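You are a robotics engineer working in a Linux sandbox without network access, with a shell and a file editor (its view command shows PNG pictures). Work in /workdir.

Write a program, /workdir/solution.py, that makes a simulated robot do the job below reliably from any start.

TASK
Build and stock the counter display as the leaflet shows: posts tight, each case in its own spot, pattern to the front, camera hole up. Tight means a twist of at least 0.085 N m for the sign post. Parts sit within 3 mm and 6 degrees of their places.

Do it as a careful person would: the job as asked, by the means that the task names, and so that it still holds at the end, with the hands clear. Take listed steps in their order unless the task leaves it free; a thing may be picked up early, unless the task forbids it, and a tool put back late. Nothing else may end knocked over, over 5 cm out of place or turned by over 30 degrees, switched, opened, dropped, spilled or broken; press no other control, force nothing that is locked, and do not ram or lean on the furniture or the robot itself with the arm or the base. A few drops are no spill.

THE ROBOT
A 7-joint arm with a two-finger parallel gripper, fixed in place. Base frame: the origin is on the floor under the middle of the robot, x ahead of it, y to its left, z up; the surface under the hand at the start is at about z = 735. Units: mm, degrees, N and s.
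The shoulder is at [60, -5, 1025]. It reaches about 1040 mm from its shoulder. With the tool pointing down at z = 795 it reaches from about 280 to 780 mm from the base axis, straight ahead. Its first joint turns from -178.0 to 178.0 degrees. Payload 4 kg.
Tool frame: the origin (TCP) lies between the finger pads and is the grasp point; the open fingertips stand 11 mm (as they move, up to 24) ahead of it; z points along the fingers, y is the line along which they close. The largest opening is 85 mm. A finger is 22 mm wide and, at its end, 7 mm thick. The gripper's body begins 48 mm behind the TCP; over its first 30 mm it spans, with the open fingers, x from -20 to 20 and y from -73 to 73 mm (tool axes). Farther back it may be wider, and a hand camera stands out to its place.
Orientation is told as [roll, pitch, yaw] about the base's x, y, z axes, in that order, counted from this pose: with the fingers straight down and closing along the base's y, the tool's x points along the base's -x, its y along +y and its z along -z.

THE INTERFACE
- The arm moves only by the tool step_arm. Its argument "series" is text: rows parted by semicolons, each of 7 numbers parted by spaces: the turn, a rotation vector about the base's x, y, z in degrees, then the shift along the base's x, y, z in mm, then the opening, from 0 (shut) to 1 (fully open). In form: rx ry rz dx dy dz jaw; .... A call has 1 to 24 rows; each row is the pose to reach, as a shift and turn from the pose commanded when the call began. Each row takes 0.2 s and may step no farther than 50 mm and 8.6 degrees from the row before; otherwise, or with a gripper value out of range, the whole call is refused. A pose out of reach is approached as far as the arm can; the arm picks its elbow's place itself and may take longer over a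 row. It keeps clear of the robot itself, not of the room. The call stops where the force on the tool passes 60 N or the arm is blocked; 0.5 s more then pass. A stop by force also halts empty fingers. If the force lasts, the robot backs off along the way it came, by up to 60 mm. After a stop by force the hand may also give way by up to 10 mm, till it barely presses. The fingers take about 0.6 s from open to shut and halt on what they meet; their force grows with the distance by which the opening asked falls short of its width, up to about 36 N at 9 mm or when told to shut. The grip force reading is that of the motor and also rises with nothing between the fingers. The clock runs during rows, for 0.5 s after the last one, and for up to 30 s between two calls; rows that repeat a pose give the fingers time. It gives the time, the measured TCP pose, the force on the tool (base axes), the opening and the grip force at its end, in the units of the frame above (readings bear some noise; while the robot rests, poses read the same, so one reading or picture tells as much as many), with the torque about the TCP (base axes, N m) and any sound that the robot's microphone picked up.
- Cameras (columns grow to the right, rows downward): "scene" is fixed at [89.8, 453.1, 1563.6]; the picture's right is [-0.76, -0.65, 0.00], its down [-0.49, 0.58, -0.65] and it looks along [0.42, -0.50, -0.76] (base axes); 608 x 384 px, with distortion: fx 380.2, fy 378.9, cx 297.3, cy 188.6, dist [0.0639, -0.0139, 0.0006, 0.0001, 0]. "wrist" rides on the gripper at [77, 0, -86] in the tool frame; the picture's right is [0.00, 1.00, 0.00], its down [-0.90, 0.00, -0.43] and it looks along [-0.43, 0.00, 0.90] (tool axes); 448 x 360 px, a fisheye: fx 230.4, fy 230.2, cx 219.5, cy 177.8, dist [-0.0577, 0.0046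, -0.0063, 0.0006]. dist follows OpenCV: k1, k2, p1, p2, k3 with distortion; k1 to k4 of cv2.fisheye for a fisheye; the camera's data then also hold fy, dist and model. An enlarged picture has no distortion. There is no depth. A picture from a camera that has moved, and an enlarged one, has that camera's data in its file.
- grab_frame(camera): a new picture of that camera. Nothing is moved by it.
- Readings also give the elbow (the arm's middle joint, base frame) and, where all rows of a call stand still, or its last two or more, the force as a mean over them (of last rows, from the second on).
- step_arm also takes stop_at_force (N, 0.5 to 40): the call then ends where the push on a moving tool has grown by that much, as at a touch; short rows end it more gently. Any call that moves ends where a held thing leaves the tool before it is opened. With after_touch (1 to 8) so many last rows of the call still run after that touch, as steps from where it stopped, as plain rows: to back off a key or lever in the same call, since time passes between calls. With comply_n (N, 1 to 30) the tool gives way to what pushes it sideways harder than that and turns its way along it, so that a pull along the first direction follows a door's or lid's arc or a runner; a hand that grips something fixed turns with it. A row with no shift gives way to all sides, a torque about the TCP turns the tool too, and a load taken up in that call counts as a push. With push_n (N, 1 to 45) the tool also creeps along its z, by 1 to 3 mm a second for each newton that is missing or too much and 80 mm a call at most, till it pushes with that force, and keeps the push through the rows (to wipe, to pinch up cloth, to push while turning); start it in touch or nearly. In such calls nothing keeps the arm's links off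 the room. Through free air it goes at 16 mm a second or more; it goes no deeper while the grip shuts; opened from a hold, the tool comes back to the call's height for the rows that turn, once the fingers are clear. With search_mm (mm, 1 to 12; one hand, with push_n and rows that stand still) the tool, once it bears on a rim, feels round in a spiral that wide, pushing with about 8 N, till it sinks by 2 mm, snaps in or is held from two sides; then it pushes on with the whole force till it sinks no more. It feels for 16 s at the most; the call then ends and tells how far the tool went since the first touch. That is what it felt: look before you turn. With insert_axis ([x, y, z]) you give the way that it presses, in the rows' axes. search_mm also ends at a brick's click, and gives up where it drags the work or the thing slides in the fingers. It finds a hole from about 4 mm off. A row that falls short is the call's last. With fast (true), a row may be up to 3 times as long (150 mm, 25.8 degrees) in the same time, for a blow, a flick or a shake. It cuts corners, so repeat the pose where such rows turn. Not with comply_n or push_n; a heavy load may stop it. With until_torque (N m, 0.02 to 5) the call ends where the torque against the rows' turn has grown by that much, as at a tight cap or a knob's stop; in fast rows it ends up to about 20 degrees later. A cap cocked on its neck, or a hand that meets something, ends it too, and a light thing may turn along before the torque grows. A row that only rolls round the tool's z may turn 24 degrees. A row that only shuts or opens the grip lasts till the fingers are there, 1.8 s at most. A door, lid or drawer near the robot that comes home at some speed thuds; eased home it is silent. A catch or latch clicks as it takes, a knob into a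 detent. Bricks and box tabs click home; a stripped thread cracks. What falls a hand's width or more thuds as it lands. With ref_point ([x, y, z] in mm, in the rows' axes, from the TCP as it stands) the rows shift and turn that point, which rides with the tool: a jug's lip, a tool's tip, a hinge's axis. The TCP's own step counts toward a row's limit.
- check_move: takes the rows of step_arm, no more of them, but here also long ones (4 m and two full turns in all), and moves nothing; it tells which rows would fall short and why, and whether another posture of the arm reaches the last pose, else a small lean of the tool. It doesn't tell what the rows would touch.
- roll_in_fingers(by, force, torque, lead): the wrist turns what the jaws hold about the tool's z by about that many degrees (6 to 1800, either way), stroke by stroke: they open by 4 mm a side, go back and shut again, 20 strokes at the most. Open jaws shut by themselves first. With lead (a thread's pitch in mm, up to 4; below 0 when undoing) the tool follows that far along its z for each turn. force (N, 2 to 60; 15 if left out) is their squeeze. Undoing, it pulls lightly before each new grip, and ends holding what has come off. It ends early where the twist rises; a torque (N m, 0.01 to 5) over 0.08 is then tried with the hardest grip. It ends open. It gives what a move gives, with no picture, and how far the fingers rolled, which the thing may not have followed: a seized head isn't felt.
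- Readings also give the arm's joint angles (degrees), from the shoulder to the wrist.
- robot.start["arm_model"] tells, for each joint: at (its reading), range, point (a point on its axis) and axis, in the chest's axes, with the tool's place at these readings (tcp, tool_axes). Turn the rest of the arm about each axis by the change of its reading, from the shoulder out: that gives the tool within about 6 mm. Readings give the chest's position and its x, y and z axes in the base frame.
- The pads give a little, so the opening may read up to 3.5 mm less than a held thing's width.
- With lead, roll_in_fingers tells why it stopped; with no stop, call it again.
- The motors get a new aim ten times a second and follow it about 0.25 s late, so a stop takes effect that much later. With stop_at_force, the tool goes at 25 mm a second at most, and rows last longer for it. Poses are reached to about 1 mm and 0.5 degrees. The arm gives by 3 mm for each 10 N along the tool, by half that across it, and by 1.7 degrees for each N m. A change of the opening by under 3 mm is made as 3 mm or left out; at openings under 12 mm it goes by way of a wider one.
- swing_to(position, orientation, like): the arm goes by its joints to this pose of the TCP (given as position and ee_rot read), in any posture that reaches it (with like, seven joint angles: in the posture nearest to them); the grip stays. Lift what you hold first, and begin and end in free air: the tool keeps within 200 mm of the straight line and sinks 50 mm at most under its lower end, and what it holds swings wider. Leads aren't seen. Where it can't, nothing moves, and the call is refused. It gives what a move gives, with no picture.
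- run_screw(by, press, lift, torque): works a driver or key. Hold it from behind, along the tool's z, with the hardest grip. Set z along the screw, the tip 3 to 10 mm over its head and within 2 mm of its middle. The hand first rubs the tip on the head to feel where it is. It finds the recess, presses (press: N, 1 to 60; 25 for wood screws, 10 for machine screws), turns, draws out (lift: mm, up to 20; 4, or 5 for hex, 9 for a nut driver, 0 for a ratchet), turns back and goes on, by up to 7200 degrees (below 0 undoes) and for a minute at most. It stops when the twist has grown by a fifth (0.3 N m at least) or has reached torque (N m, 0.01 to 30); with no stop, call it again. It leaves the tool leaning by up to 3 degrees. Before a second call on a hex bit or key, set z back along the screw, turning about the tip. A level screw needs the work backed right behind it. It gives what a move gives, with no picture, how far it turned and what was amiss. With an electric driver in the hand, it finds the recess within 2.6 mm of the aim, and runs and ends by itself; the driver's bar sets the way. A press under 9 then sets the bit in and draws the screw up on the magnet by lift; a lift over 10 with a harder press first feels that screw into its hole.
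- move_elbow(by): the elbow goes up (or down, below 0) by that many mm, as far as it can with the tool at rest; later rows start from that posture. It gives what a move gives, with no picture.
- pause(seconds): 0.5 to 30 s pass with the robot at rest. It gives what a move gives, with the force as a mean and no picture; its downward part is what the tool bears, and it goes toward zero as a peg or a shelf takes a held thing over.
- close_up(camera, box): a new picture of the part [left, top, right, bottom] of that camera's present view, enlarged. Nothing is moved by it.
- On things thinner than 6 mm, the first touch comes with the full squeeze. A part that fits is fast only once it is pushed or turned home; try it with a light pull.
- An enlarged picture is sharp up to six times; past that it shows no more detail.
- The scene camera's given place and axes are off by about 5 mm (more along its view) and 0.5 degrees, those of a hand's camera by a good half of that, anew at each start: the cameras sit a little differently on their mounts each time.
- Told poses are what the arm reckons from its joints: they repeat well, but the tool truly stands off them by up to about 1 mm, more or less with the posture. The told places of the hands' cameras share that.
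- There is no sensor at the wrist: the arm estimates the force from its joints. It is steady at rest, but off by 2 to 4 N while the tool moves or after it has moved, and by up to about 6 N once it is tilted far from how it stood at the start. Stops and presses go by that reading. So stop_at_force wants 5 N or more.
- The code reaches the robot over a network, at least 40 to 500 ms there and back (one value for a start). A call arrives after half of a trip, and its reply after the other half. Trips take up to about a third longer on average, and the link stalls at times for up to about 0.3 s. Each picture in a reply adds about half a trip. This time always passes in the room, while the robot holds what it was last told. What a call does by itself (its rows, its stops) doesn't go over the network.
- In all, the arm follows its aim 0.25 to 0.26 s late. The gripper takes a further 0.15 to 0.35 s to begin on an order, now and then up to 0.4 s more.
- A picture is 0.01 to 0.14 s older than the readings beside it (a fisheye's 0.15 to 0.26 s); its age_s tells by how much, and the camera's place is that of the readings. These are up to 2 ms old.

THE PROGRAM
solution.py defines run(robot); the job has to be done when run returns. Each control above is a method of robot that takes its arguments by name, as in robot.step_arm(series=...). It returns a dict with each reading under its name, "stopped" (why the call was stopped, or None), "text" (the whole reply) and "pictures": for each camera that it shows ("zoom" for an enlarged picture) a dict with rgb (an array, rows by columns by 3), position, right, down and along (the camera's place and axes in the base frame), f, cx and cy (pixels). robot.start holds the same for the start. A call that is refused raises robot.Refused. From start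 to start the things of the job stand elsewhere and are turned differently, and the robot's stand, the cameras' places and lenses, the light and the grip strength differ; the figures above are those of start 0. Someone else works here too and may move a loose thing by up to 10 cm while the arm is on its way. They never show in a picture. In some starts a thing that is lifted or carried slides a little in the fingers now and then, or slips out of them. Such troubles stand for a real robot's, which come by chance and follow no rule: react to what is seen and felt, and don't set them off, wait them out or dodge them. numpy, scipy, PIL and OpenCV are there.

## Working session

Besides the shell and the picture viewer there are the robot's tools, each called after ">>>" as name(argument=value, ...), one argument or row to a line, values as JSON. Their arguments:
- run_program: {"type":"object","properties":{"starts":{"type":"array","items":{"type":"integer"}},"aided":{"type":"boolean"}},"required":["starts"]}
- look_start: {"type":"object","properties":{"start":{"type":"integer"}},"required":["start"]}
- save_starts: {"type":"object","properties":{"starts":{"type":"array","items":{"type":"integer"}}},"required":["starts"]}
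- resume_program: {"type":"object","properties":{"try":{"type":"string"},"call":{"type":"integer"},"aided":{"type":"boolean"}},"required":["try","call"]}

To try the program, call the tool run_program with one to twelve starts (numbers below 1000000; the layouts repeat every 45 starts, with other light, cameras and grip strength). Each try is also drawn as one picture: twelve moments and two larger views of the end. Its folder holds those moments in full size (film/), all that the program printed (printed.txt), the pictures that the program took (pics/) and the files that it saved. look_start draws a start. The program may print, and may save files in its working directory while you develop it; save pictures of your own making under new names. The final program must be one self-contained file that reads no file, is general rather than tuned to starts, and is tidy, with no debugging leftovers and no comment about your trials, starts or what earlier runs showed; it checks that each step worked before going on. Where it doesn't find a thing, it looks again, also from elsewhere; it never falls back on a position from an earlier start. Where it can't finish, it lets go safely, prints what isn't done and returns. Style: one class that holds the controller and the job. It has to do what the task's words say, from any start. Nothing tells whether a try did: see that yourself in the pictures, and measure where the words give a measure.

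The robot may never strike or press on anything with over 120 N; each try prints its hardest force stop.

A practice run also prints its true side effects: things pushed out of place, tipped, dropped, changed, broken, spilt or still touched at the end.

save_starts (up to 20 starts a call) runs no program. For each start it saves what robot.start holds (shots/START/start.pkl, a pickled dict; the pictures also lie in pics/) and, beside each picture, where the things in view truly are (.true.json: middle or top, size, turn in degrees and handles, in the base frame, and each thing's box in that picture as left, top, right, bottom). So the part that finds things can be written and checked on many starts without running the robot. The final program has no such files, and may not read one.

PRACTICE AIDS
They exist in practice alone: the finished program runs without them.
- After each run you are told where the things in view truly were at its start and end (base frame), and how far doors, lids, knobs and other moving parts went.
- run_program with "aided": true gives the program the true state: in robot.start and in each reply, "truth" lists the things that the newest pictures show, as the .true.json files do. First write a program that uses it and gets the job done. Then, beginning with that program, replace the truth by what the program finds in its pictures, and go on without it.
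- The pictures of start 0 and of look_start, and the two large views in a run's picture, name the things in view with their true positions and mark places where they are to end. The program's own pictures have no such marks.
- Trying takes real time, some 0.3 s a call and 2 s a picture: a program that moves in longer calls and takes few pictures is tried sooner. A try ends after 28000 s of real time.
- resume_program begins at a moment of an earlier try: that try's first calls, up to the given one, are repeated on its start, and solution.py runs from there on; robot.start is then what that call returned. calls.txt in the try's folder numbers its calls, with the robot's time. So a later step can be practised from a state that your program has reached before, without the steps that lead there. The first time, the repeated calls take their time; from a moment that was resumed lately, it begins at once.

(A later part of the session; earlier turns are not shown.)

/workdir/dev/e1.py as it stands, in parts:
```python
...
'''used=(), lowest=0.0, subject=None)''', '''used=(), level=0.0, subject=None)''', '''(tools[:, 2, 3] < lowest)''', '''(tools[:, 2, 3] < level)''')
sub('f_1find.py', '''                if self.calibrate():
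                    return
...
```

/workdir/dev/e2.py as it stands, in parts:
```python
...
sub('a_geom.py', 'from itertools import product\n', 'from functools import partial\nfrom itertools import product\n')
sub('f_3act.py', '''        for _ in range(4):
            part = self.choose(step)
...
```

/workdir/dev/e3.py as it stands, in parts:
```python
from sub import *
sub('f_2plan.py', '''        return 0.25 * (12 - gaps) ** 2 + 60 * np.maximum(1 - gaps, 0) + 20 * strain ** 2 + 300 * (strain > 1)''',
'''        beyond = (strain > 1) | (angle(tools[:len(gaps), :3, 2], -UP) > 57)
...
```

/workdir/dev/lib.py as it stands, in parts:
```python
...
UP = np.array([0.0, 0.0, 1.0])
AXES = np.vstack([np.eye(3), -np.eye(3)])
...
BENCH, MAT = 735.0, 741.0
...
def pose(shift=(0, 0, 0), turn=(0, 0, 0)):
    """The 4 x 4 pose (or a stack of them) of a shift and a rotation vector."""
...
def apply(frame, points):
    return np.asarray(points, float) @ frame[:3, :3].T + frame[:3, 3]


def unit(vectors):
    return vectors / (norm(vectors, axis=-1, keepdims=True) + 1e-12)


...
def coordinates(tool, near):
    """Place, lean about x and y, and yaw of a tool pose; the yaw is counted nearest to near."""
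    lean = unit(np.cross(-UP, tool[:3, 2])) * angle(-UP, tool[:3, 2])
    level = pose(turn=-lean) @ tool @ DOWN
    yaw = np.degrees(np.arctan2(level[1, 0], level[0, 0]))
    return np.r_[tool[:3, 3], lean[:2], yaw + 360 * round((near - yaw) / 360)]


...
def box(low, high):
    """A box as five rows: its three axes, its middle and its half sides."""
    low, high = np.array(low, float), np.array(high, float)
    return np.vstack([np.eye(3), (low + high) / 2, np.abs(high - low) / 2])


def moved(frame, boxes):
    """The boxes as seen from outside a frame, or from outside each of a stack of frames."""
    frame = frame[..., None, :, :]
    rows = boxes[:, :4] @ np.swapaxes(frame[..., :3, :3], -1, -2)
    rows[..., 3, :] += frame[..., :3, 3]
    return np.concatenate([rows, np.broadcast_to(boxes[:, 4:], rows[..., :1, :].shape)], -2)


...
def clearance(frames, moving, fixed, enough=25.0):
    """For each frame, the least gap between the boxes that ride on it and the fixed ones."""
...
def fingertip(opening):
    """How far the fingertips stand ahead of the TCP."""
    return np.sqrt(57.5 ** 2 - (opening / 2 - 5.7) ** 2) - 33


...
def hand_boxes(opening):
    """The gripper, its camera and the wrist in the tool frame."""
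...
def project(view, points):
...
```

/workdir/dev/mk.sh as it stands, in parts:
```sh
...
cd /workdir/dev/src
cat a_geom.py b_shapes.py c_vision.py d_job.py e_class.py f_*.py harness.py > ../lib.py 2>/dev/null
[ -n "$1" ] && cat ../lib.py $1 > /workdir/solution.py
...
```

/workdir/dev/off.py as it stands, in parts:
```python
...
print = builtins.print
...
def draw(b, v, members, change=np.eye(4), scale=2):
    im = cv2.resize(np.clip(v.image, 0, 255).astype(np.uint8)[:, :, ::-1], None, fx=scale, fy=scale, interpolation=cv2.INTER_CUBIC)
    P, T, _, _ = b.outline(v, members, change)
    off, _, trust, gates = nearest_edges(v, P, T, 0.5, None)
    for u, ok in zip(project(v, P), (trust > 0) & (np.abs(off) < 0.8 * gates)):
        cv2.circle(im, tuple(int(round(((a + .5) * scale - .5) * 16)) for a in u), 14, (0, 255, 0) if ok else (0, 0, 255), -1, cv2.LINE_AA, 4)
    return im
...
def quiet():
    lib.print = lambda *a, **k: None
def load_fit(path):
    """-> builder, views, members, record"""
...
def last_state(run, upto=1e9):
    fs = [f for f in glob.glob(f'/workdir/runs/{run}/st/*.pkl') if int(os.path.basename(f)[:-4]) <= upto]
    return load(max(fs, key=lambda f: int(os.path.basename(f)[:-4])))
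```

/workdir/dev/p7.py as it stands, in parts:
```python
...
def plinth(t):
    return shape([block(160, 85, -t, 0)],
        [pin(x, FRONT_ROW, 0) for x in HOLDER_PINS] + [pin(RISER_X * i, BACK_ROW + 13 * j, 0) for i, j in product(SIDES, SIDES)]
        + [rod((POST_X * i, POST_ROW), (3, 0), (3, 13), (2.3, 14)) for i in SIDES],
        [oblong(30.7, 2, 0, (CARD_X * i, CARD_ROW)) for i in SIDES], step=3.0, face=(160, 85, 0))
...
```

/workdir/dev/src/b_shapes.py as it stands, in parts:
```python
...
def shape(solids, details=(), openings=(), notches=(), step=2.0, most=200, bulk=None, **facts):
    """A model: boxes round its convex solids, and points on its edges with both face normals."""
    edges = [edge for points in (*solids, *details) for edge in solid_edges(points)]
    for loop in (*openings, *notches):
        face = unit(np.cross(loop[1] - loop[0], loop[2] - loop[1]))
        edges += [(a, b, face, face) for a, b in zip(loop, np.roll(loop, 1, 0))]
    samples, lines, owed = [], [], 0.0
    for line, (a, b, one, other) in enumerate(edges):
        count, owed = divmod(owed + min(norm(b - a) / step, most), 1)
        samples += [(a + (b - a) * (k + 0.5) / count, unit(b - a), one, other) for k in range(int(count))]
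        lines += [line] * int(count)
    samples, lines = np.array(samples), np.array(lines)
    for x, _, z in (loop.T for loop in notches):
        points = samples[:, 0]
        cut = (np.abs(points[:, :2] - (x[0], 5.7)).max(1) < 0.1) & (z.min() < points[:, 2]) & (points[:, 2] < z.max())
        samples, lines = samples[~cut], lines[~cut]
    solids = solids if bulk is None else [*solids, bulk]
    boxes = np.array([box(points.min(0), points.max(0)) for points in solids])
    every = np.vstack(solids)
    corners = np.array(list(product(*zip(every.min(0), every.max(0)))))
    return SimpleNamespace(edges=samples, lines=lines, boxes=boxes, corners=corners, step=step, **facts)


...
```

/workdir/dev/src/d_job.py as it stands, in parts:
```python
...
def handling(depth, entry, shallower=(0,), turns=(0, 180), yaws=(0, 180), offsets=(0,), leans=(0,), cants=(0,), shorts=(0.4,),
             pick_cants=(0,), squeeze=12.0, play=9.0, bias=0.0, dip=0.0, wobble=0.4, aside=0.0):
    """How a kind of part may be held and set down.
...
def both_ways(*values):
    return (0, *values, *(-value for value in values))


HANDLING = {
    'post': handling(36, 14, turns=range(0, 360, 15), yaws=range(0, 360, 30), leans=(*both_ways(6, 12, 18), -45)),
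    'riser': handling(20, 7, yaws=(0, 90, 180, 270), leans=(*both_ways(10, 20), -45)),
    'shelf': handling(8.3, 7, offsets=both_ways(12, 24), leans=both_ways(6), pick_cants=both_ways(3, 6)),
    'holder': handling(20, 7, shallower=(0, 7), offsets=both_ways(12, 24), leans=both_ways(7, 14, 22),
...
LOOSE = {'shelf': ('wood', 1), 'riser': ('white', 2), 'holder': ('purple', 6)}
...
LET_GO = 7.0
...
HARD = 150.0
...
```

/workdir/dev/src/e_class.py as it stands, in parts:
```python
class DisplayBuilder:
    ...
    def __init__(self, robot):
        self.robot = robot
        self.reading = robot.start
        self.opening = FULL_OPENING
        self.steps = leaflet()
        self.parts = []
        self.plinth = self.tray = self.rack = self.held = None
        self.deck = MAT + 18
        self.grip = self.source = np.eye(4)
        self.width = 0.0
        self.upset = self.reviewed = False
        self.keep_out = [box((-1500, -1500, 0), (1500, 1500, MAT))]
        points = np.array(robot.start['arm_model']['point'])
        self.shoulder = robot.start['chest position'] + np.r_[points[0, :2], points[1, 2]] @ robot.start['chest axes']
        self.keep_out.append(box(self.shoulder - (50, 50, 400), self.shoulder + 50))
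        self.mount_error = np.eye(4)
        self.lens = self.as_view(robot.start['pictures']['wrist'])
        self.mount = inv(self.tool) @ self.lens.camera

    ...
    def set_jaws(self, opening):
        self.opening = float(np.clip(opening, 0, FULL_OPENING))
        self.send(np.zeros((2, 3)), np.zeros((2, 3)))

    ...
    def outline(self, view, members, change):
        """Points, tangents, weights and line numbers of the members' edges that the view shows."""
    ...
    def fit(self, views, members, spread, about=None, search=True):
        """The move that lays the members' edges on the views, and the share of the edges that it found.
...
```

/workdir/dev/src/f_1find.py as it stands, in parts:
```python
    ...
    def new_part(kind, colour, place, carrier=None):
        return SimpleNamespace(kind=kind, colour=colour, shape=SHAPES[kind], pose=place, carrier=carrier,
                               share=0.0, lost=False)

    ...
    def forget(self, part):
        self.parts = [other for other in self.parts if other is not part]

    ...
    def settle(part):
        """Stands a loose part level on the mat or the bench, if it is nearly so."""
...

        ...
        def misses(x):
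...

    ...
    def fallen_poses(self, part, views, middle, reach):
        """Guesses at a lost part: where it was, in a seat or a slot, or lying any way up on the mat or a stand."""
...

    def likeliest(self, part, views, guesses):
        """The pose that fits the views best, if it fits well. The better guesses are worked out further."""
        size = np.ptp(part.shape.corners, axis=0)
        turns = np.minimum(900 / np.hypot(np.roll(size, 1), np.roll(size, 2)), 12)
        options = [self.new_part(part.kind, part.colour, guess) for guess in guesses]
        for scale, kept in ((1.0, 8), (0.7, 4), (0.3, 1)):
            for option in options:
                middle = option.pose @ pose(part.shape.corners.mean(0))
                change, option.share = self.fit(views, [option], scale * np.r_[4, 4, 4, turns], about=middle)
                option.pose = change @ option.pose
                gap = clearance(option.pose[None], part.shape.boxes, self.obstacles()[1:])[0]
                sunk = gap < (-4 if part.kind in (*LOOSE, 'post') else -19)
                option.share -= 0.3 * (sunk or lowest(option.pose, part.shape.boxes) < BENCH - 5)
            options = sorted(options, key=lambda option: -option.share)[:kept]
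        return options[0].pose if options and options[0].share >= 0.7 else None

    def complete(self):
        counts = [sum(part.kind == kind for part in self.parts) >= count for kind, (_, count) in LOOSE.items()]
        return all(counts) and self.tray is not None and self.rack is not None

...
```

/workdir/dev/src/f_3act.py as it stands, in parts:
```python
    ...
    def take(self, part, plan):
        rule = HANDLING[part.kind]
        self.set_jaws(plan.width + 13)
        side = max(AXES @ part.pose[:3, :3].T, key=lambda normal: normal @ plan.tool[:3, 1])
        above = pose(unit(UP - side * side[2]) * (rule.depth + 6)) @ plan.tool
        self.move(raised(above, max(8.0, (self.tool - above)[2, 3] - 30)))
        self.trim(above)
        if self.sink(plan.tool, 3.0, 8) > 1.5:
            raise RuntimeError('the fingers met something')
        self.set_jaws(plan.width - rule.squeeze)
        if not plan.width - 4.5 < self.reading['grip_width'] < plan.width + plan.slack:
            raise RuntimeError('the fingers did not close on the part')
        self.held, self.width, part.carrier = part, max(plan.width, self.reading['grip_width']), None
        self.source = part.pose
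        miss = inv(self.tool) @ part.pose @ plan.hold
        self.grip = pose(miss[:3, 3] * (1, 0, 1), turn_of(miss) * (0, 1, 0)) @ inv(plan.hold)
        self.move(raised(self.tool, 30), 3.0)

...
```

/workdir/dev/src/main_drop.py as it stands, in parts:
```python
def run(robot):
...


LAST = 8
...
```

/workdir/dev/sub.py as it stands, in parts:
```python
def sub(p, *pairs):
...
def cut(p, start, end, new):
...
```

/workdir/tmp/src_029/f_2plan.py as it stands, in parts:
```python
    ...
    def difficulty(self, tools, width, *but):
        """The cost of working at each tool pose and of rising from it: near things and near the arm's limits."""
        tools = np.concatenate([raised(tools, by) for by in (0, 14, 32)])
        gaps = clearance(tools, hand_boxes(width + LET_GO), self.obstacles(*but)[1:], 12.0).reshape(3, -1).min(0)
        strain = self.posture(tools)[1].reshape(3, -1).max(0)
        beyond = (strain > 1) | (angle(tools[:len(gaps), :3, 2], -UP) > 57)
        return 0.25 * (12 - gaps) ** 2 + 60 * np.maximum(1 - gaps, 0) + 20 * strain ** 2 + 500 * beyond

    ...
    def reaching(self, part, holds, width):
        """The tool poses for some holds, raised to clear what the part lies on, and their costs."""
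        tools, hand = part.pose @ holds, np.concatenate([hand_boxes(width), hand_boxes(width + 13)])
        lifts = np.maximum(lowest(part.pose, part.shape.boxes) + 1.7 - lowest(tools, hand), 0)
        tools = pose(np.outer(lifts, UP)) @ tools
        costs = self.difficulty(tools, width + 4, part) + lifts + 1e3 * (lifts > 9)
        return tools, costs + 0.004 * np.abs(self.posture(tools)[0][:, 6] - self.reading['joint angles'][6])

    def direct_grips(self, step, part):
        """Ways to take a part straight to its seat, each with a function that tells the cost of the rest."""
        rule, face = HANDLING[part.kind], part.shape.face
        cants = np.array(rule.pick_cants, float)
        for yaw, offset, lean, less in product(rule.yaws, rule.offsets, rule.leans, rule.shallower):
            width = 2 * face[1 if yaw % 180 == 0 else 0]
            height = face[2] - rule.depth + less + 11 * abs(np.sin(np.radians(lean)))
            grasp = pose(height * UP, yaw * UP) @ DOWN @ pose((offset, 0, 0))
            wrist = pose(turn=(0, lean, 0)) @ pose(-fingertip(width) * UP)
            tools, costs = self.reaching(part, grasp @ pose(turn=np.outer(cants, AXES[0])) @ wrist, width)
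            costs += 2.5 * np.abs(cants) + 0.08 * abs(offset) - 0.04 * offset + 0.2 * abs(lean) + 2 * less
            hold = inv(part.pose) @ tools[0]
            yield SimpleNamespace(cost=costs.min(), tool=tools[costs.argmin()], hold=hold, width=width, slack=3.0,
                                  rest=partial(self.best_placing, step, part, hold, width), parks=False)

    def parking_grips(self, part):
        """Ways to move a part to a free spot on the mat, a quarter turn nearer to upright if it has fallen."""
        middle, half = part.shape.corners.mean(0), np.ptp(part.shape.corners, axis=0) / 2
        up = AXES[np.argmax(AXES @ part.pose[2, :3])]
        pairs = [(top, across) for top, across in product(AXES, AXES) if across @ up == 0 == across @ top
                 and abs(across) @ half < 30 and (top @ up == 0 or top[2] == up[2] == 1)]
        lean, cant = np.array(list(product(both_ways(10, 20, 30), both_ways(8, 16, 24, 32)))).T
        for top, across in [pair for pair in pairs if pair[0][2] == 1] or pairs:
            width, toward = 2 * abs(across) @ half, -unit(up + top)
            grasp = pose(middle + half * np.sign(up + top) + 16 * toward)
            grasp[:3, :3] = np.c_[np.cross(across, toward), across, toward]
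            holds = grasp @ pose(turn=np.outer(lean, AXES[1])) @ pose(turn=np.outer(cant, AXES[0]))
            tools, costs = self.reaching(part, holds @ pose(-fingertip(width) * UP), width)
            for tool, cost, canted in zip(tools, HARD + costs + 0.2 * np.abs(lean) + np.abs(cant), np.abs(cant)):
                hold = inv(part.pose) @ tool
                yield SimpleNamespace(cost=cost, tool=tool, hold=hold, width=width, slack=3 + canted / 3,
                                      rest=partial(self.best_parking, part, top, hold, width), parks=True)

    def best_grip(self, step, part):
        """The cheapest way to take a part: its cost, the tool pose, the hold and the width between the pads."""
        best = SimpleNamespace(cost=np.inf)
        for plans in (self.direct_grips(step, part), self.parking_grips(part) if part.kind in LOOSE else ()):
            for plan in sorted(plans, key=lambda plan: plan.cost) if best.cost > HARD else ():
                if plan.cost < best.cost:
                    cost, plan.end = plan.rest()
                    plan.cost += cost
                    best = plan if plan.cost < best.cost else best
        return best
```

View /workdir/tmp/m.png

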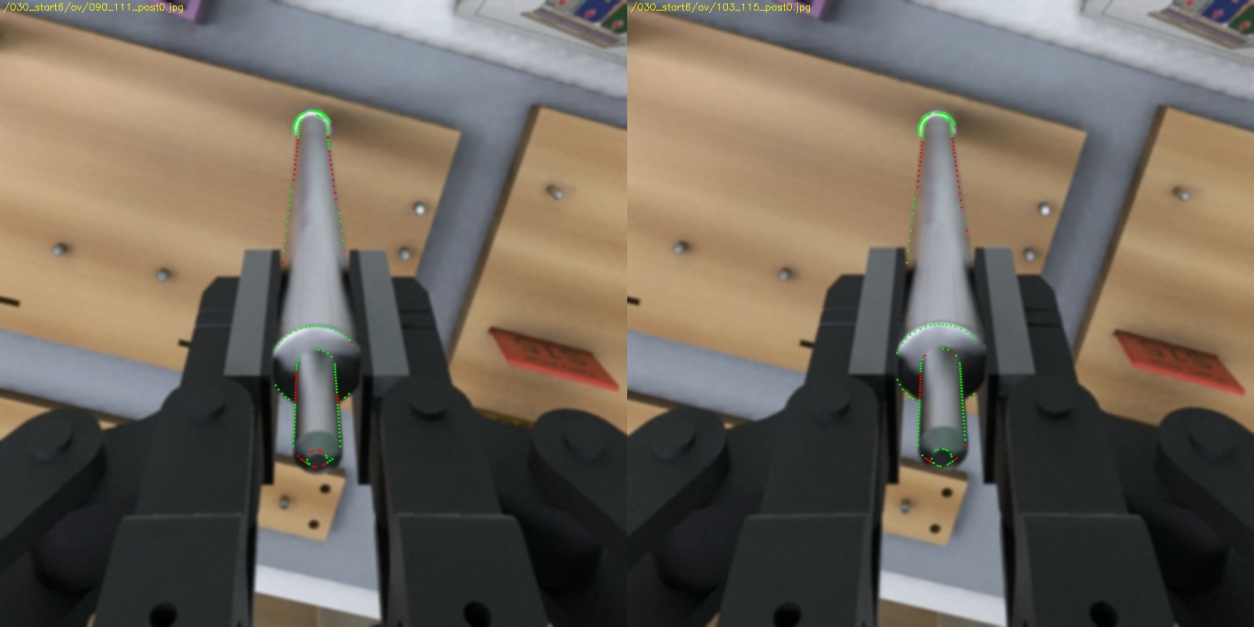

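```bash
cd /workdir/dev; python - <<'E'
from sub import *
sub('b_shapes.py',
"    boxes = np.array([box(points.min(0), points.max(0)) for points in solids])\n",
"    boxes = np.array([box(points.min(0), points.max(0)) for points in (*solids, *details)])\n",
"    return SimpleNamespace(edges=samples, lines=lines, boxes=boxes, corners=corners, step=step, **facts)\n",
"    return SimpleNamespace(edges=samples, lines=lines, boxes=boxes[:len(solids)], pins=boxes[len(solids):],\n                           corners=corners, step=step, **facts)\n")
sub('d_job.py',
"'post': handling(36, 14, turns","'post': handling(36, 14, shallower=(0, -70), turns",
"'shelf': handling(8.3, 7, offsets=both_ways(12, 24),","'shelf': handling(8.3, 7, shallower=(0, 3), offsets=both_ways(12, 24, 50, 80),")
sub('e_class.py',"        self.width = 0.0\n","        self.width = 0.0\n        self.misses = []\n")
sub('f_2plan.py',
"""        gaps = clearance(tools, hand_boxes(width + LET_GO), self.obstacles(*but)[1:], 12.0).reshape(3, -1).min(0)
""","""        pins = [moved(part.pose, part.shape.pins) for part in self.parts if not any(part is other for other in but)]
        obstacles = np.concatenate([self.obstacles(*but)[1:], *pins])
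        gaps = clearance(tools, hand_boxes(width + LET_GO), obstacles, 12.0).reshape(3, -1).min(0)
""",
"""        costs = self.difficulty(tools, width + 4, part) + lifts + 1e3 * (lifts > 9)
""","""        lever = norm((tools @ (0, 0, fingertip(width), 1))[:, :2] - apply(part.pose, part.shape.corners.mean(0))[:2], axis=1)
        costs = self.difficulty(tools, width + 4, part) + lifts + 0.08 * lever + (lever / 20) ** 2
        costs += 1e3 * ((lifts > 9) | (clearance(tools, hand_boxes(width)[12:], moved(part.pose, part.shape.boxes)) < 2))
        for miss in self.misses:
            costs += 40 * (norm((tools - miss)[:, :3] * (30, 30, 30, 1), axis=(1, 2)) < 10)
""",
"costs += 2.5 * np.abs(cants) + 0.08 * abs(offset) - 0.04 * offset + 0.2 * abs(lean) + 2 * less","costs += 2.5 * np.abs(cants) - 0.04 * offset + 0.2 * abs(lean) + max(2 * less, -0.05 * less)")
cut('f_2plan.py',"    def parking_grips","    def best_grip",'''    def parking_grips(self, part):
        """Ways to move a part to a free spot on the mat, as much nearer to upright as one grip allows."""
        points, up = part.shape.edges[:, 0], part.pose[2, :3]
        middle, size = (points.min(0) + points.max(0)) / 2, np.ptp(points, axis=0)
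        turns_left = [0 if top[2] == 1 else 1 if 0 < np.abs(np.cross(top, UP)) @ size < 70 else 2 for top in AXES]
        for across in (axis for axis in AXES if abs(axis) @ size < 70 and abs(axis @ up) < 0.7):
            width, down = abs(across) @ size, -unit(up - across * (across @ up))
            grasp = pose(middle)
            grasp[:3, :3] = np.c_[np.cross(across, down), across, down]
            length, _, height = size @ np.abs(grasp[:3, :3]) / 2
            offset, depth, lean, cant = np.array(list(product(
                both_ways(0.35 * length, 0.7 * length), (min(2 * height - 8, 26), min(height, 13)),
                both_ways(15, 30, 45), both_ways(10, 20, 30)))).T
            holds = grasp @ pose(np.c_[offset, 0 * offset, depth - height], np.outer(lean, AXES[1]))
            holds = holds @ pose(turn=np.outer(cant, AXES[0])) @ pose(-fingertip(width) * UP)
            tools, costs = self.reaching(part, holds, width)
            costs += HARD + 0.1 * np.abs(lean) + 1.5 * np.abs(cant) + (26 - depth)
            for k, (top, left) in product(np.argsort(costs), zip(AXES, turns_left)):
                hold = inv(part.pose) @ tools[k] @ pose(turn=(-cant[k], 0, 0))
                if hold[:3, 2] @ top < -0.55 and across @ top == 0 and costs[k] < 3 * HARD:
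                    yield SimpleNamespace(cost=costs[k] + 60 * left, tool=tools[k], hold=hold, width=width, parks=True,
                                          slack=3 + abs(cant[k]) / 3, rest=partial(self.best_parking, part, top, hold, width))

''')
sub('f_3act.py',
"""        self.set_jaws(plan.width + 13)
""","""        self.misses.append(plan.tool)
        self.set_jaws(plan.width + 13)
""",
"        self.source = part.pose\n","        self.source, self.misses = part.pose, []\n")
cut('f_1find.py',"    def likeliest","    def complete",'''    def likeliest(self, part, views, guesses):
        """The pose that explains the most edges in the views, if it fits well. Better guesses are worked out further."""
        size = np.ptp(part.shape.corners, axis=0)
        spread = np.r_[np.maximum(size / 25, 4), np.minimum(900 / np.hypot(np.roll(size, 1), np.roll(size, 2)), 12)]
        options = [self.new_part(part.kind, part.colour, guess) for guess in guesses]
        for scale, kept in ((1.0, 10), (0.7, 5), (0.3, 1)):
            for option in options:
                middle = option.pose @ pose(part.shape.corners.mean(0))
                change, option.share = self.fit(views, [option], scale * spread, about=middle)
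                option.pose = change @ option.pose
                gap = clearance(option.pose[None], part.shape.boxes, self.obstacles()[1:])[0]
                sunk = gap < (-4 if part.kind in (*LOOSE, 'post') else -19)
                option.share -= 0.3 * (sunk or apply(option.pose, part.shape.edges[:, 0])[:, 2].min() < BENCH - 4)
                length = sum(self.outline(view, [option], np.eye(4))[2].sum() for view in views)
                option.merit = (option.share - 0.5) * length * (1 + 0.05 * option.pose[2, 2])
            options = sorted(options, key=lambda option: -option.merit)[:kept]
        return options[0].pose if options and options[0].share >= 0.7 else None

''')
E
./mk.sh main_drop.py
cat > t24.py <<'E'
from off import *
import time
quiet()
ims=[]
for a in sys.argv[1:]:
    run,call=a.split(':'); call=int(call)
    b=last_state(run,call); b.misses=[]; part=next(p for p in b.parts if p.lost); step=next(s for s in b.steps if s.part is part)
    f=sorted(glob.glob(f'/workdir/runs/{run}/fits/%03d_*_{part.kind}.pkl'%call))[0]
    _,views,_,d=load_fit(f)
    last=np.r_[apply(part.pose, part.shape.corners.mean(0))[:2], b.deck]
    t=time.time(); b.forget(part); G=b.fallen_poses(part,views,last,130); t1=time.time()
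    found=b.likeliest(part,views,G); b.parts.append(part); t2=time.time()
    if found is None: print(a,'not found'); continue
    part.pose,part.carrier,part.lost=found,None,False; b.settle(part)
    sh=b.fit(views,[part],(.1,)*6,search=False)[1]
    p=b.best_grip(step,part)
    print(a,part.kind,len(G),'%.2f'%sh,(inv(b.plinth.pose)@found)[:3,3].round(),found[2,:3].round(2),'| cost %.0f'%p.cost,*(('parks',(p.end@inv(p.hold))[2,:3].round()) if p.parks else ()),'w',p.width,'hold',p.hold[:3,3].round(),p.hold[:3,2].round(2),'tool',coordinates(p.tool,0)[3:].round(),'t %.0f %.0f %.0f'%(t1-t,t2-t1,time.time()-t2))
    c=project(views[-1],apply(found,part.shape.corners.mean(0))); im=draw(b,views[-1],[part]); 
    r=440 if part.kind in('shelf','post') else 200
    ims.append(cv2.resize(cv2.getRectSubPix(im,(2*r,2*r),tuple(map(float,c*2))),(360,360),interpolation=cv2.INTER_AREA))
while len(ims)%4: ims.append(0*ims[0])
cv2.imwrite('/workdir/tmp/m.png',np.vstack([np.hstack(ims[i:i+4]) for i in range(0,len(ims),4)]))
E
OMP_NUM_THREADS=1 python t24.py 030_start6:199 030_start6:298 030_start1:128 030_start10:174 030_start10:310 030_start10:409 030_start12:165 030_start12:257
```

```text
030_start6:199 riser 194 0.86 [ 228. -145.    4.] [0.94 0.01 0.35] | cost 13 w 18 hold [17.  0. 65.] [-0.71  0.   -0.71] tool [-17.  17.  44.] t 3 15 0
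030_start6:298 shelf 130 0.95 [  -1. -153.  -18.] [0. 0. 1.] | cost 2 w 46 hold [ 2.  0. 25.] [-0.1  -0.   -0.99] tool [  5.   3. -60.] t 11 14 0
030_start1:128 riser 194 0.95 [ -33. -123.   -1.] [ 0.31  0.95 -0.01] | cost 230 parks [0. 1. 0.] w 67.0 hold [-10.  13.  33.] [-0.05 -1.    0.  ] tool [ -11.   10. -136.] t 3 14 3
030_start10:174 riser 193 0.90 [ 281. -133.  -17.] [-0.01  0.    1.  ] | cost 0 w 46 hold [ 0.  0. 62.] [ 0.  0. -1.] tool [  0.  -0. 171.] t 3 14 0
030_start10:310 riser 194 0.91 [153.  41.   8.] [-0. -0.  1.] | cost 2 w 46 hold [ 0. -0. 62.] [ 0. -0. -1.] tool [ -0.   0. 134.] t 3 13 0
030_start10:409 not found
030_start12:165 riser 193 0.88 [ 259. -130.  -17.] [0. 0. 1.] | cost 0 w 46 hold [-0. -0. 62.] [ 0.  0. -1.] tool [   0.   -0. -166.] t 3 15 0
030_start12:257 riser 194 0.82 [ 191. -137.   -0.] [-0.35 -0.94 -0.01] | cost 225 parks [0. 0. 1.] w 46.0 hold [ -4. -14.  25.] [-0.    0.71 -0.7 ] tool [-43. -11. 124.] t 3 15 2
```

View /workdir/tmp/m.png

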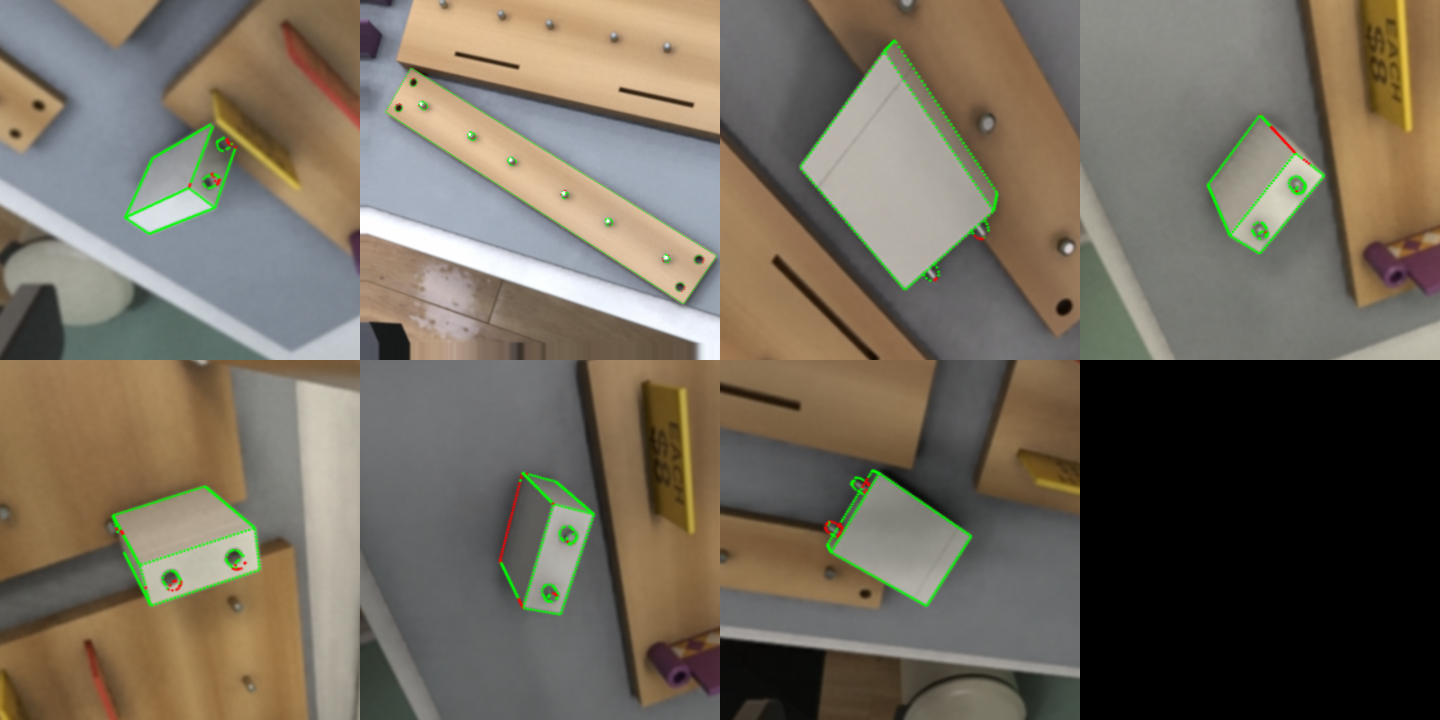

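```bash
cd /workdir; ls; ls dev dev/src; wc -l dev/src/*; cat dev/mk.sh
```

```text
dev
pics
runs
shots
solution.py
start0
tmp
dev:
__pycache__
e1.py
e2.py
e3.py
ef.py
ex.py
go.sh
he0.pkl
kin.py
lg.sh
lib.py
m1.py
m2.py
m3.py
m4.py
m5.py
mk.sh
off.py
p1.py
p2.py
p3.py
p4.py
p5.py
p6.py
p7.py
p8.py
src
sub.py
t1.py
t10.py
t11.py
t12.py
t13.py
t14.py
t15.py
t16.py
t17.py
t18.py
t19.py
t2.py
t20.py
t21.py
t22.py
t23.py
t24.py
t3.py
t4.py
t5.py
t6.py
t7.py
t8.py
t9.py
tools.py

dev/src:
a_geom.py
b_shapes.py
c_vision.py
d_job.py
e_class.py
f_1find.py
f_2plan.py
f_3act.py
f_4job.py
harness.py
main_all.py
main_collect.py
main_drop.py
main_photo.py
main_post.py
main_post2.py
main_prep.py
main_steps.py
main_win.py
main_x.py
   167 dev/src/a_geom.py
   123 dev/src/b_shapes.py
   185 dev/src/c_vision.py
    88 dev/src/d_job.py
   331 dev/src/e_class.py
   246 dev/src/f_1find.py
   112 dev/src/f_2plan.py
   258 dev/src/f_3act.py
    87 dev/src/f_4job.py
   159 dev/src/harness.py
    12 dev/src/main_all.py
    17 dev/src/main_collect.py
    17 dev/src/main_drop.py
    23 dev/src/main_photo.py
    16 dev/src/main_post.py
    34 dev/src/main_post2.py
     6 dev/src/main_prep.py
    13 dev/src/main_steps.py
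    27 dev/src/main_win.py
    20 dev/src/main_x.py
  1941 total
#!/bin/sh
# usage: mk.sh main.py  -> solution.py
cd /workdir/dev/src
cat a_geom.py b_shapes.py c_vision.py d_job.py e_class.py f_*.py harness.py > ../lib.py 2>/dev/null
[ -n "$1" ] && cat ../lib.py $1 > /workdir/solution.py
python -c "import ast;ast.parse(open('/workdir/solution.py').read())"
```

```bash
cd /workdir/dev/src; cat a_geom.py b_shapes.py
```

```text
"""Builds and stocks the counter display in the order of its leaflet.

The wrist camera is calibrated on the plinth. Every part is found by its colour and outline and is
measured by laying a model of its edges on close-ups: before it is taken, in the hand just above
its seat, and after it is let go. Grips and routes are chosen against a box model of the bench.
Lengths are in mm and angles in degrees. A part's x runs along its length, its y to its back.
"""
from contextlib import suppress
from functools import partial
from itertools import product
from types import SimpleNamespace

import cv2
import numpy as np
from numpy.linalg import inv, norm
from scipy.optimize import least_squares, linear_sum_assignment
from scipy.sparse.csgraph import dijkstra
from scipy.spatial import ConvexHull
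from scipy.spatial.transform import Rotation

DOWN = np.diag([-1.0, 1.0, -1.0, 1.0])
UP = np.array([0.0, 0.0, 1.0])
AXES = np.vstack([np.eye(3), -np.eye(3)])
UPPER_ARM, FOREARM, WRIST = 420.8, 314.3, 309.4
FULL_OPENING = 85.0
BENCH, MAT = 735.0, 741.0
BEVEL = 0.2


# ---------------------------------------------------------------- poses and boxes

def pose(shift=(0, 0, 0), turn=(0, 0, 0)):
    """The 4 x 4 pose (or a stack of them) of a shift and a rotation vector."""
    shift, turn = np.broadcast_arrays(np.array(shift, float), np.array(turn, float))
    out = np.tile(np.eye(4), shift.shape[:-1] + (1, 1))
    out[..., :3, :3] = Rotation.from_rotvec(np.radians(turn)).as_matrix()
    out[..., :3, 3] = shift
    return out


def turn_of(frame):
    return Rotation.from_matrix(frame[..., :3, :3]).as_rotvec(degrees=True)


def raised(frame, by):
    return pose((0, 0, by)) @ frame


def levelled(frame, height, top=0.0):
    """The pose stood upright at a height, under the point that lies so far up its z."""
    return pose((*apply(frame, top * UP)[:2], height), np.degrees(np.arctan2(frame[1, 0], frame[0, 0])) * UP)


def apply(frame, points):
    return np.asarray(points, float) @ frame[:3, :3].T + frame[:3, 3]


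def unit(vectors):
    return vectors / (norm(vectors, axis=-1, keepdims=True) + 1e-12)


def dot(a, b):
    return (a * b).sum(-1)


def angle(a, b):
    return np.degrees(np.arccos(np.clip(dot(unit(a), unit(b)), -1, 1)))


def coordinates(tool, near):
    """Place, lean about x and y, and yaw of a tool pose; the yaw is counted nearest to near."""
    lean = unit(np.cross(-UP, tool[:3, 2])) * angle(-UP, tool[:3, 2])
    level = pose(turn=-lean) @ tool @ DOWN
    yaw = np.degrees(np.arctan2(level[1, 0], level[0, 0]))
    return np.r_[tool[:3, 3], lean[:2], yaw + 360 * round((near - yaw) / 360)]


def tool_pose(coords):
    coords = np.array(coords, float)
    return pose(coords[..., :3], coords[..., 3:] * (1, 1, 0)) @ pose(turn=coords[..., 3:] * UP) @ DOWN


def box(low, high):
    """A box as five rows: its three axes, its middle and its half sides."""
    low, high = np.array(low, float), np.array(high, float)
    return np.vstack([np.eye(3), (low + high) / 2, np.abs(high - low) / 2])


def moved(frame, boxes):
    """The boxes as seen from outside a frame, or from outside each of a stack of frames."""
    frame = frame[..., None, :, :]
    rows = boxes[:, :4] @ np.swapaxes(frame[..., :3, :3], -1, -2)
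    rows[..., 3, :] += frame[..., :3, 3]
    return np.concatenate([rows, np.broadcast_to(boxes[:, 4:], rows[..., :1, :].shape)], -2)


def lowest(frames, boxes):
    """For each frame, the height of the lowest corner of the boxes that ride on it."""
    riding = moved(frames, boxes)
    return (riding[..., 3, 2] - dot(np.abs(riding[..., :3, 2]), riding[..., 4, :])).min(-1)


def clearance(frames, moving, fixed, enough=25.0):
    """For each frame, the least gap between the boxes that ride on it and the fixed ones."""
    riding = moved(frames, moving)
    spans = [(np.abs(b[..., :3, :]) * b[..., 4, :, None]).sum(-2) for b in (riding, fixed)]
    apart = np.abs(riding[:, :, None, 3] - fixed[:, 3]) - spans[0][:, :, None] - spans[1]
    frame, i, j = np.nonzero(apart.max(-1) < enough)
    a, b = riding[frame, i], fixed[j]
    crossed = np.cross(a[:, :3, None], b[:, None, :3]).reshape(-1, 9, 3)
    crossed = np.where(norm(crossed, axis=2, keepdims=True) > 1e-3, unit(crossed), UP)
    axes = np.concatenate([a[:, :3], b[:, :3], crossed], 1)
    gaps = np.abs(dot(axes, (a - b)[:, None, 3]))
    for side in (a, b):
        gaps -= dot(np.abs(axes @ np.swapaxes(side[:, :3], 1, 2)), side[:, None, 4])
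    least = np.full(len(frames), enough)
    np.minimum.at(least, frame, gaps.max(1))
    return least


def hidden(points, eye, boxes, pad=0.0, behind_only=False):
    """Which points the boxes hide from the eye."""
    origin = dot(boxes[:, :3], (eye - boxes[:, 3])[:, None])
    ray = np.einsum('mij,nj->nmi', boxes[:, :3], points - eye) + 1e-9
    half = np.maximum(boxes[:, 4] + pad, 0.01)
    a, b = (-half - origin) / ray, (half - origin) / ray
    enter, leave = np.minimum(a, b).max(2), np.maximum(a, b).min(2)
    return ((enter < leave) & (enter > 0) & ((leave if behind_only else enter) < 1)).any(1)


# ---------------------------------------------------------------- the hand

def fingertip(opening):
    """How far the fingertips stand ahead of the TCP."""
    return np.sqrt(57.5 ** 2 - (opening / 2 - 5.7) ** 2) - 33


def link(a, b, width, radius=6.0):
    """The box of a finger link between two joints given as (y, z)."""
    a, b = np.r_[0.0, a], np.r_[0.0, b]
    along = unit(b - a)
    half = width, radius, (norm(b - a) + radius) / 2
    return np.array([(1, 0, 0), np.cross(along, (1, 0, 0)), along, (a + b) / 2, half])


def drum(radius, low, high):
    bar = box((-radius, -0.41 * radius, low), (radius, 0.41 * radius, high))
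    return list(moved(pose(turn=np.outer([0, 45, 90, 135], UP)), bar[None])[:, 0])


def hand_boxes(opening):
    """The gripper, its camera and the wrist in the tool frame."""
    pad, tip = opening / 2, fingertip(opening)
    knuckle = (pad + 25.2, tip - 50.5)
    crank = (np.interp(opening, (0, 12, 24, 85), (55, 57.5, 59.5, 62)),
             np.interp(opening, (0, 12, 24, 85), (-63, -66, -70, -87)))
    finger = np.array([box((-11, pad, tip - 37.5), (11, pad + 7, tip)),
                       box((-7.5, pad + 7, tip - 46), (7.5, pad + 13.3, tip - 6.5)),
                       link((pad + 8, tip - 38), knuckle, 13), link(knuckle, crank, 13),
                       link(crank, (30.6, -93), 17.5), link((13.2, -77.5), (pad + 7.5, tip - 44), 19.5)])
    body = [box((-14, -28, -70), (14, 28, -48)), box((-26, -42, -102), (26, 42, -70)),
            box((-52, -17, -120), (0, 17, -84)), box((0, -15, -130), (55, 15, -98)),
            box((62, -14, -120), (98, 14, -82)), box((0, -47, -180), (77, 47, -142))]
    return np.array([*finger, *moved(pose(turn=(0, 0, 180)), finger), *body,
                     *drum(38, -142, -100), *drum(46, -260, -142), box((-60, -60, -360), (60, 60, -260))])


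# ---------------------------------------------------------------- the parts

def oblong(x, y, z, at=(0, 0)):
    return np.array([(-x, -y, z), (x, -y, z), (x, y, z), (-x, y, z)], float) + (*at, 0)


def ring(radius, z, at=(0, 0), sides=24):
    turns = np.arange(sides) * 2 * np.pi / sides
    return np.c_[at[0] + radius * np.cos(turns), at[1] + radius * np.sin(turns), np.full(sides, z)]


def block(x, y, low, high, at=(0, 0)):
    return np.vstack([oblong(x, y, low, at), oblong(x, y, high, at)])


def rod(at, *profile):
    return np.vstack([ring(radius, z, at) for radius, z in profile])


def pin(x, y, foot):
    return rod((x, y), (3, foot), (3, foot + 5), (1.9, foot + 7))


def rounded(x, low, high, radius, y, inset=0.0):
    """An upright oblong with round corners."""
    turns = np.radians(np.arange(0, 91, 15))
    arc = (radius - inset) * np.c_[np.cos(turns), np.sin(turns)]
    top = np.vstack([arc + (x - radius, 0), (arc * (-1, 1))[::-1] - (x - radius, 0)])
    rim = np.vstack([top + (0, high - radius), (0, low + radius) - top])
    return np.c_[rim[:, 0], np.full(len(rim), y), rim[:, 1]]


def solid_edges(points):
    hull = ConvexHull(points)
    normals = hull.equations[:, :3]
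    return [(*points[np.intersect1d(hull.simplices[i], hull.simplices[j])], normals[i], normals[j])
            for i, near in enumerate(hull.neighbors) for j in near
            if i < j and normals[i] @ normals[j] < 0.9999]


def notch(x, low, high):
    """The cut for the buttons in a side of a case, which is open to the back."""
    return np.array([(x, -2, low), (x, 5.7, low), (x, 5.7, high), (x, -2, high)])[::int(np.sign(x))]


def shape(solids, details=(), openings=(), notches=(), step=2.0, most=200, bulk=None, **facts):
    """A model: boxes round its convex solids, and points on its edges with both face normals."""
    edges = [edge for points in (*solids, *details) for edge in solid_edges(points)]
    for loop in (*openings, *notches):
        face = unit(np.cross(loop[1] - loop[0], loop[2] - loop[1]))
        edges += [(a, b, face, face) for a, b in zip(loop, np.roll(loop, 1, 0))]
    samples, lines, owed = [], [], 0.0
    for line, (a, b, one, other) in enumerate(edges):
        count, owed = divmod(owed + min(norm(b - a) / step, most), 1)
        samples += [(a + (b - a) * (k + 0.5) / count, unit(b - a), one, other) for k in range(int(count))]
        lines += [line] * int(count)
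    samples, lines = np.array(samples), np.array(lines)
    for x, _, z in (loop.T for loop in notches):
        points = samples[:, 0]
        cut = (np.abs(points[:, :2] - (x[0], 5.7)).max(1) < 0.1) & (z.min() < points[:, 2]) & (points[:, 2] < z.max())
        samples, lines = samples[~cut], lines[~cut]
    solids = solids if bulk is None else [*solids, bulk]
    boxes = np.array([box(points.min(0), points.max(0)) for points in (*solids, *details)])
    every = np.vstack(solids)
    corners = np.array(list(product(*zip(every.min(0), every.max(0)))))
    return SimpleNamespace(edges=samples, lines=lines, boxes=boxes[:len(solids)], pins=boxes[len(solids):],
                           corners=corners, step=step, **facts)


def resting(model, top):
    """The pose in which a model lies on the origin with one of its axes up and its longer side along x."""
    frame = pose(turn=(np.cross(top, UP) if top[2] == 0 else AXES[0]) * angle(top, UP))
    frame = pose(turn=90 * UP * np.argmax(np.ptp(apply(frame, model.corners), axis=0)[:2])) @ frame
    corners = apply(frame, model.corners)
    return pose(-np.r_[corners.mean(0)[:2], corners[:, 2].min()]) @ frame


SIDES = (-1, 1)
COLUMNS = (-100.4, 0.0, 100.4)
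HOLDER_PINS = [x + 28 * side for x in COLUMNS for side in SIDES]
FRONT_ROW, BACK_ROW, POST_ROW, CARD_ROW = -30.0, 28.0, 71.0, -68.0
RACK_ROWS = range(-125, 126, 50)
RISER_X, POST_X, CARD_X, CORNER = 150.4, 85.0, 75.0, 12.0
RISER_TOP, SHELF_TOP, HOLDER_FLOOR, SHOULDER, SLOT_DEPTH = 60.0, 10.0, 8.0, 235.0, 10.0

SHAPES = {
    'plinth': shape(
        [block(160, 85, -18, 0)],
        [pin(x, FRONT_ROW, 0) for x in HOLDER_PINS]
        + [pin(RISER_X * i, BACK_ROW + 13 * j, 0) for i, j in product(SIDES, SIDES)]
        + [rod((POST_X * i, POST_ROW), (3, 0), (3, 13), (2.3, 14)) for i in SIDES],
        [oblong(30.7, 2, 0, (CARD_X * i, CARD_ROW)) for i in SIDES], step=3.0, face=(160, 85, 0)),
    'slot': shape([block(30.7, 2, -SLOT_DEPTH, 0)], step=1.5),
    'tray': shape([block(100, 100, -16, 0)], step=3.0, face=(100, 100, 0)),
    'rack': shape([block(54, 145, -21, 0)], [], [oblong(43.5, 6.2, 0, (0, y)) for y in RACK_ROWS],
                  step=3.0, face=(54, 145, 0)),
    'post': shape(
        [rod((0, 0), (6.9, 16), (6.9, SHOULDER)), rod((0, 0), (3, SHOULDER), (3, SHOULDER + 19), (1.2, SHOULDER + 22))],
        [], [ring(8.8, 16)], step=0.8, most=30, face=(7, 7, SHOULDER), bulk=block(9, 9, 0, 16)),
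    'riser': shape([block(23, 9, 0, RISER_TOP)], [pin(13 * i, 0, RISER_TOP) for i in SIDES],
                   step=1.5, face=(23, 9, RISER_TOP)),
    'shelf': shape(
        [block(160, 22.75, 0, SHELF_TOP)], [pin(x, 0, SHELF_TOP) for x in HOLDER_PINS],
        [ring(3.6, SHELF_TOP, (RISER_X * i, 13 * j)) for i, j in product(SIDES, SIDES)],
        face=(160, 23, SHELF_TOP)),
    'holder': shape([block(47.3, 11.9, 0, 26)], [], [oblong(43.8, 6.65, 26)], face=(47.3, 12, 26)),
    'sign': shape(
        [block(77.5, 2.5, 0, 50)] + [rod((POST_X * i, 0), (7.5, 0), (7.5, 30)) for i in SIDES], [],
        [ring(4, 30, (POST_X * i, 0)) for i in SIDES], face=(77.5, 2.5, 50)),
    'case': shape(
        [np.vstack([rounded(42.7, 0, 149, CORNER, y, inset)
                    for y, inset in ((5.7, 0), (-1.2, 0), (-3, 0.35), (-4.4, 1.3), (-5.35, 2.8), (-5.7, 4.5))])],
        [], [ring(3, 149, (-9.4, 0))], [notch(-42.7, 108.5, 127), notch(42.7, 98.5, 125)], face=(42.7, 5.7, 149)),
    'card': shape([block(30, 1.5, 0, 46)], step=1.5, face=(30, 1.5, 46)),
}

# Bounds of log(red / green) and log(blue / green).
TINTS = {'wood': (0.1, 0.48, -0.75, -0.15), 'purple': (0.12, 1.2, 0.1, 1.2), 'white': (-0.12, 0.12, -0.15, 0.15),
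         'orange': (0.5, 1.6, -3.0, -0.17), 'yellow': (-0.05, 0.4, -3.0, -0.75), 'red': (0.55, 2.5, -0.45, 0.15),
         'green': (-3.0, -0.3, -2.0, -0.22), 'teal': (-3.0, -0.3, -0.2, 0.22), 'blue': (-3.0, 0.1, 0.28, 3.0),
         None: (-9.0, 9.0, -9.0, 9.0)}
```

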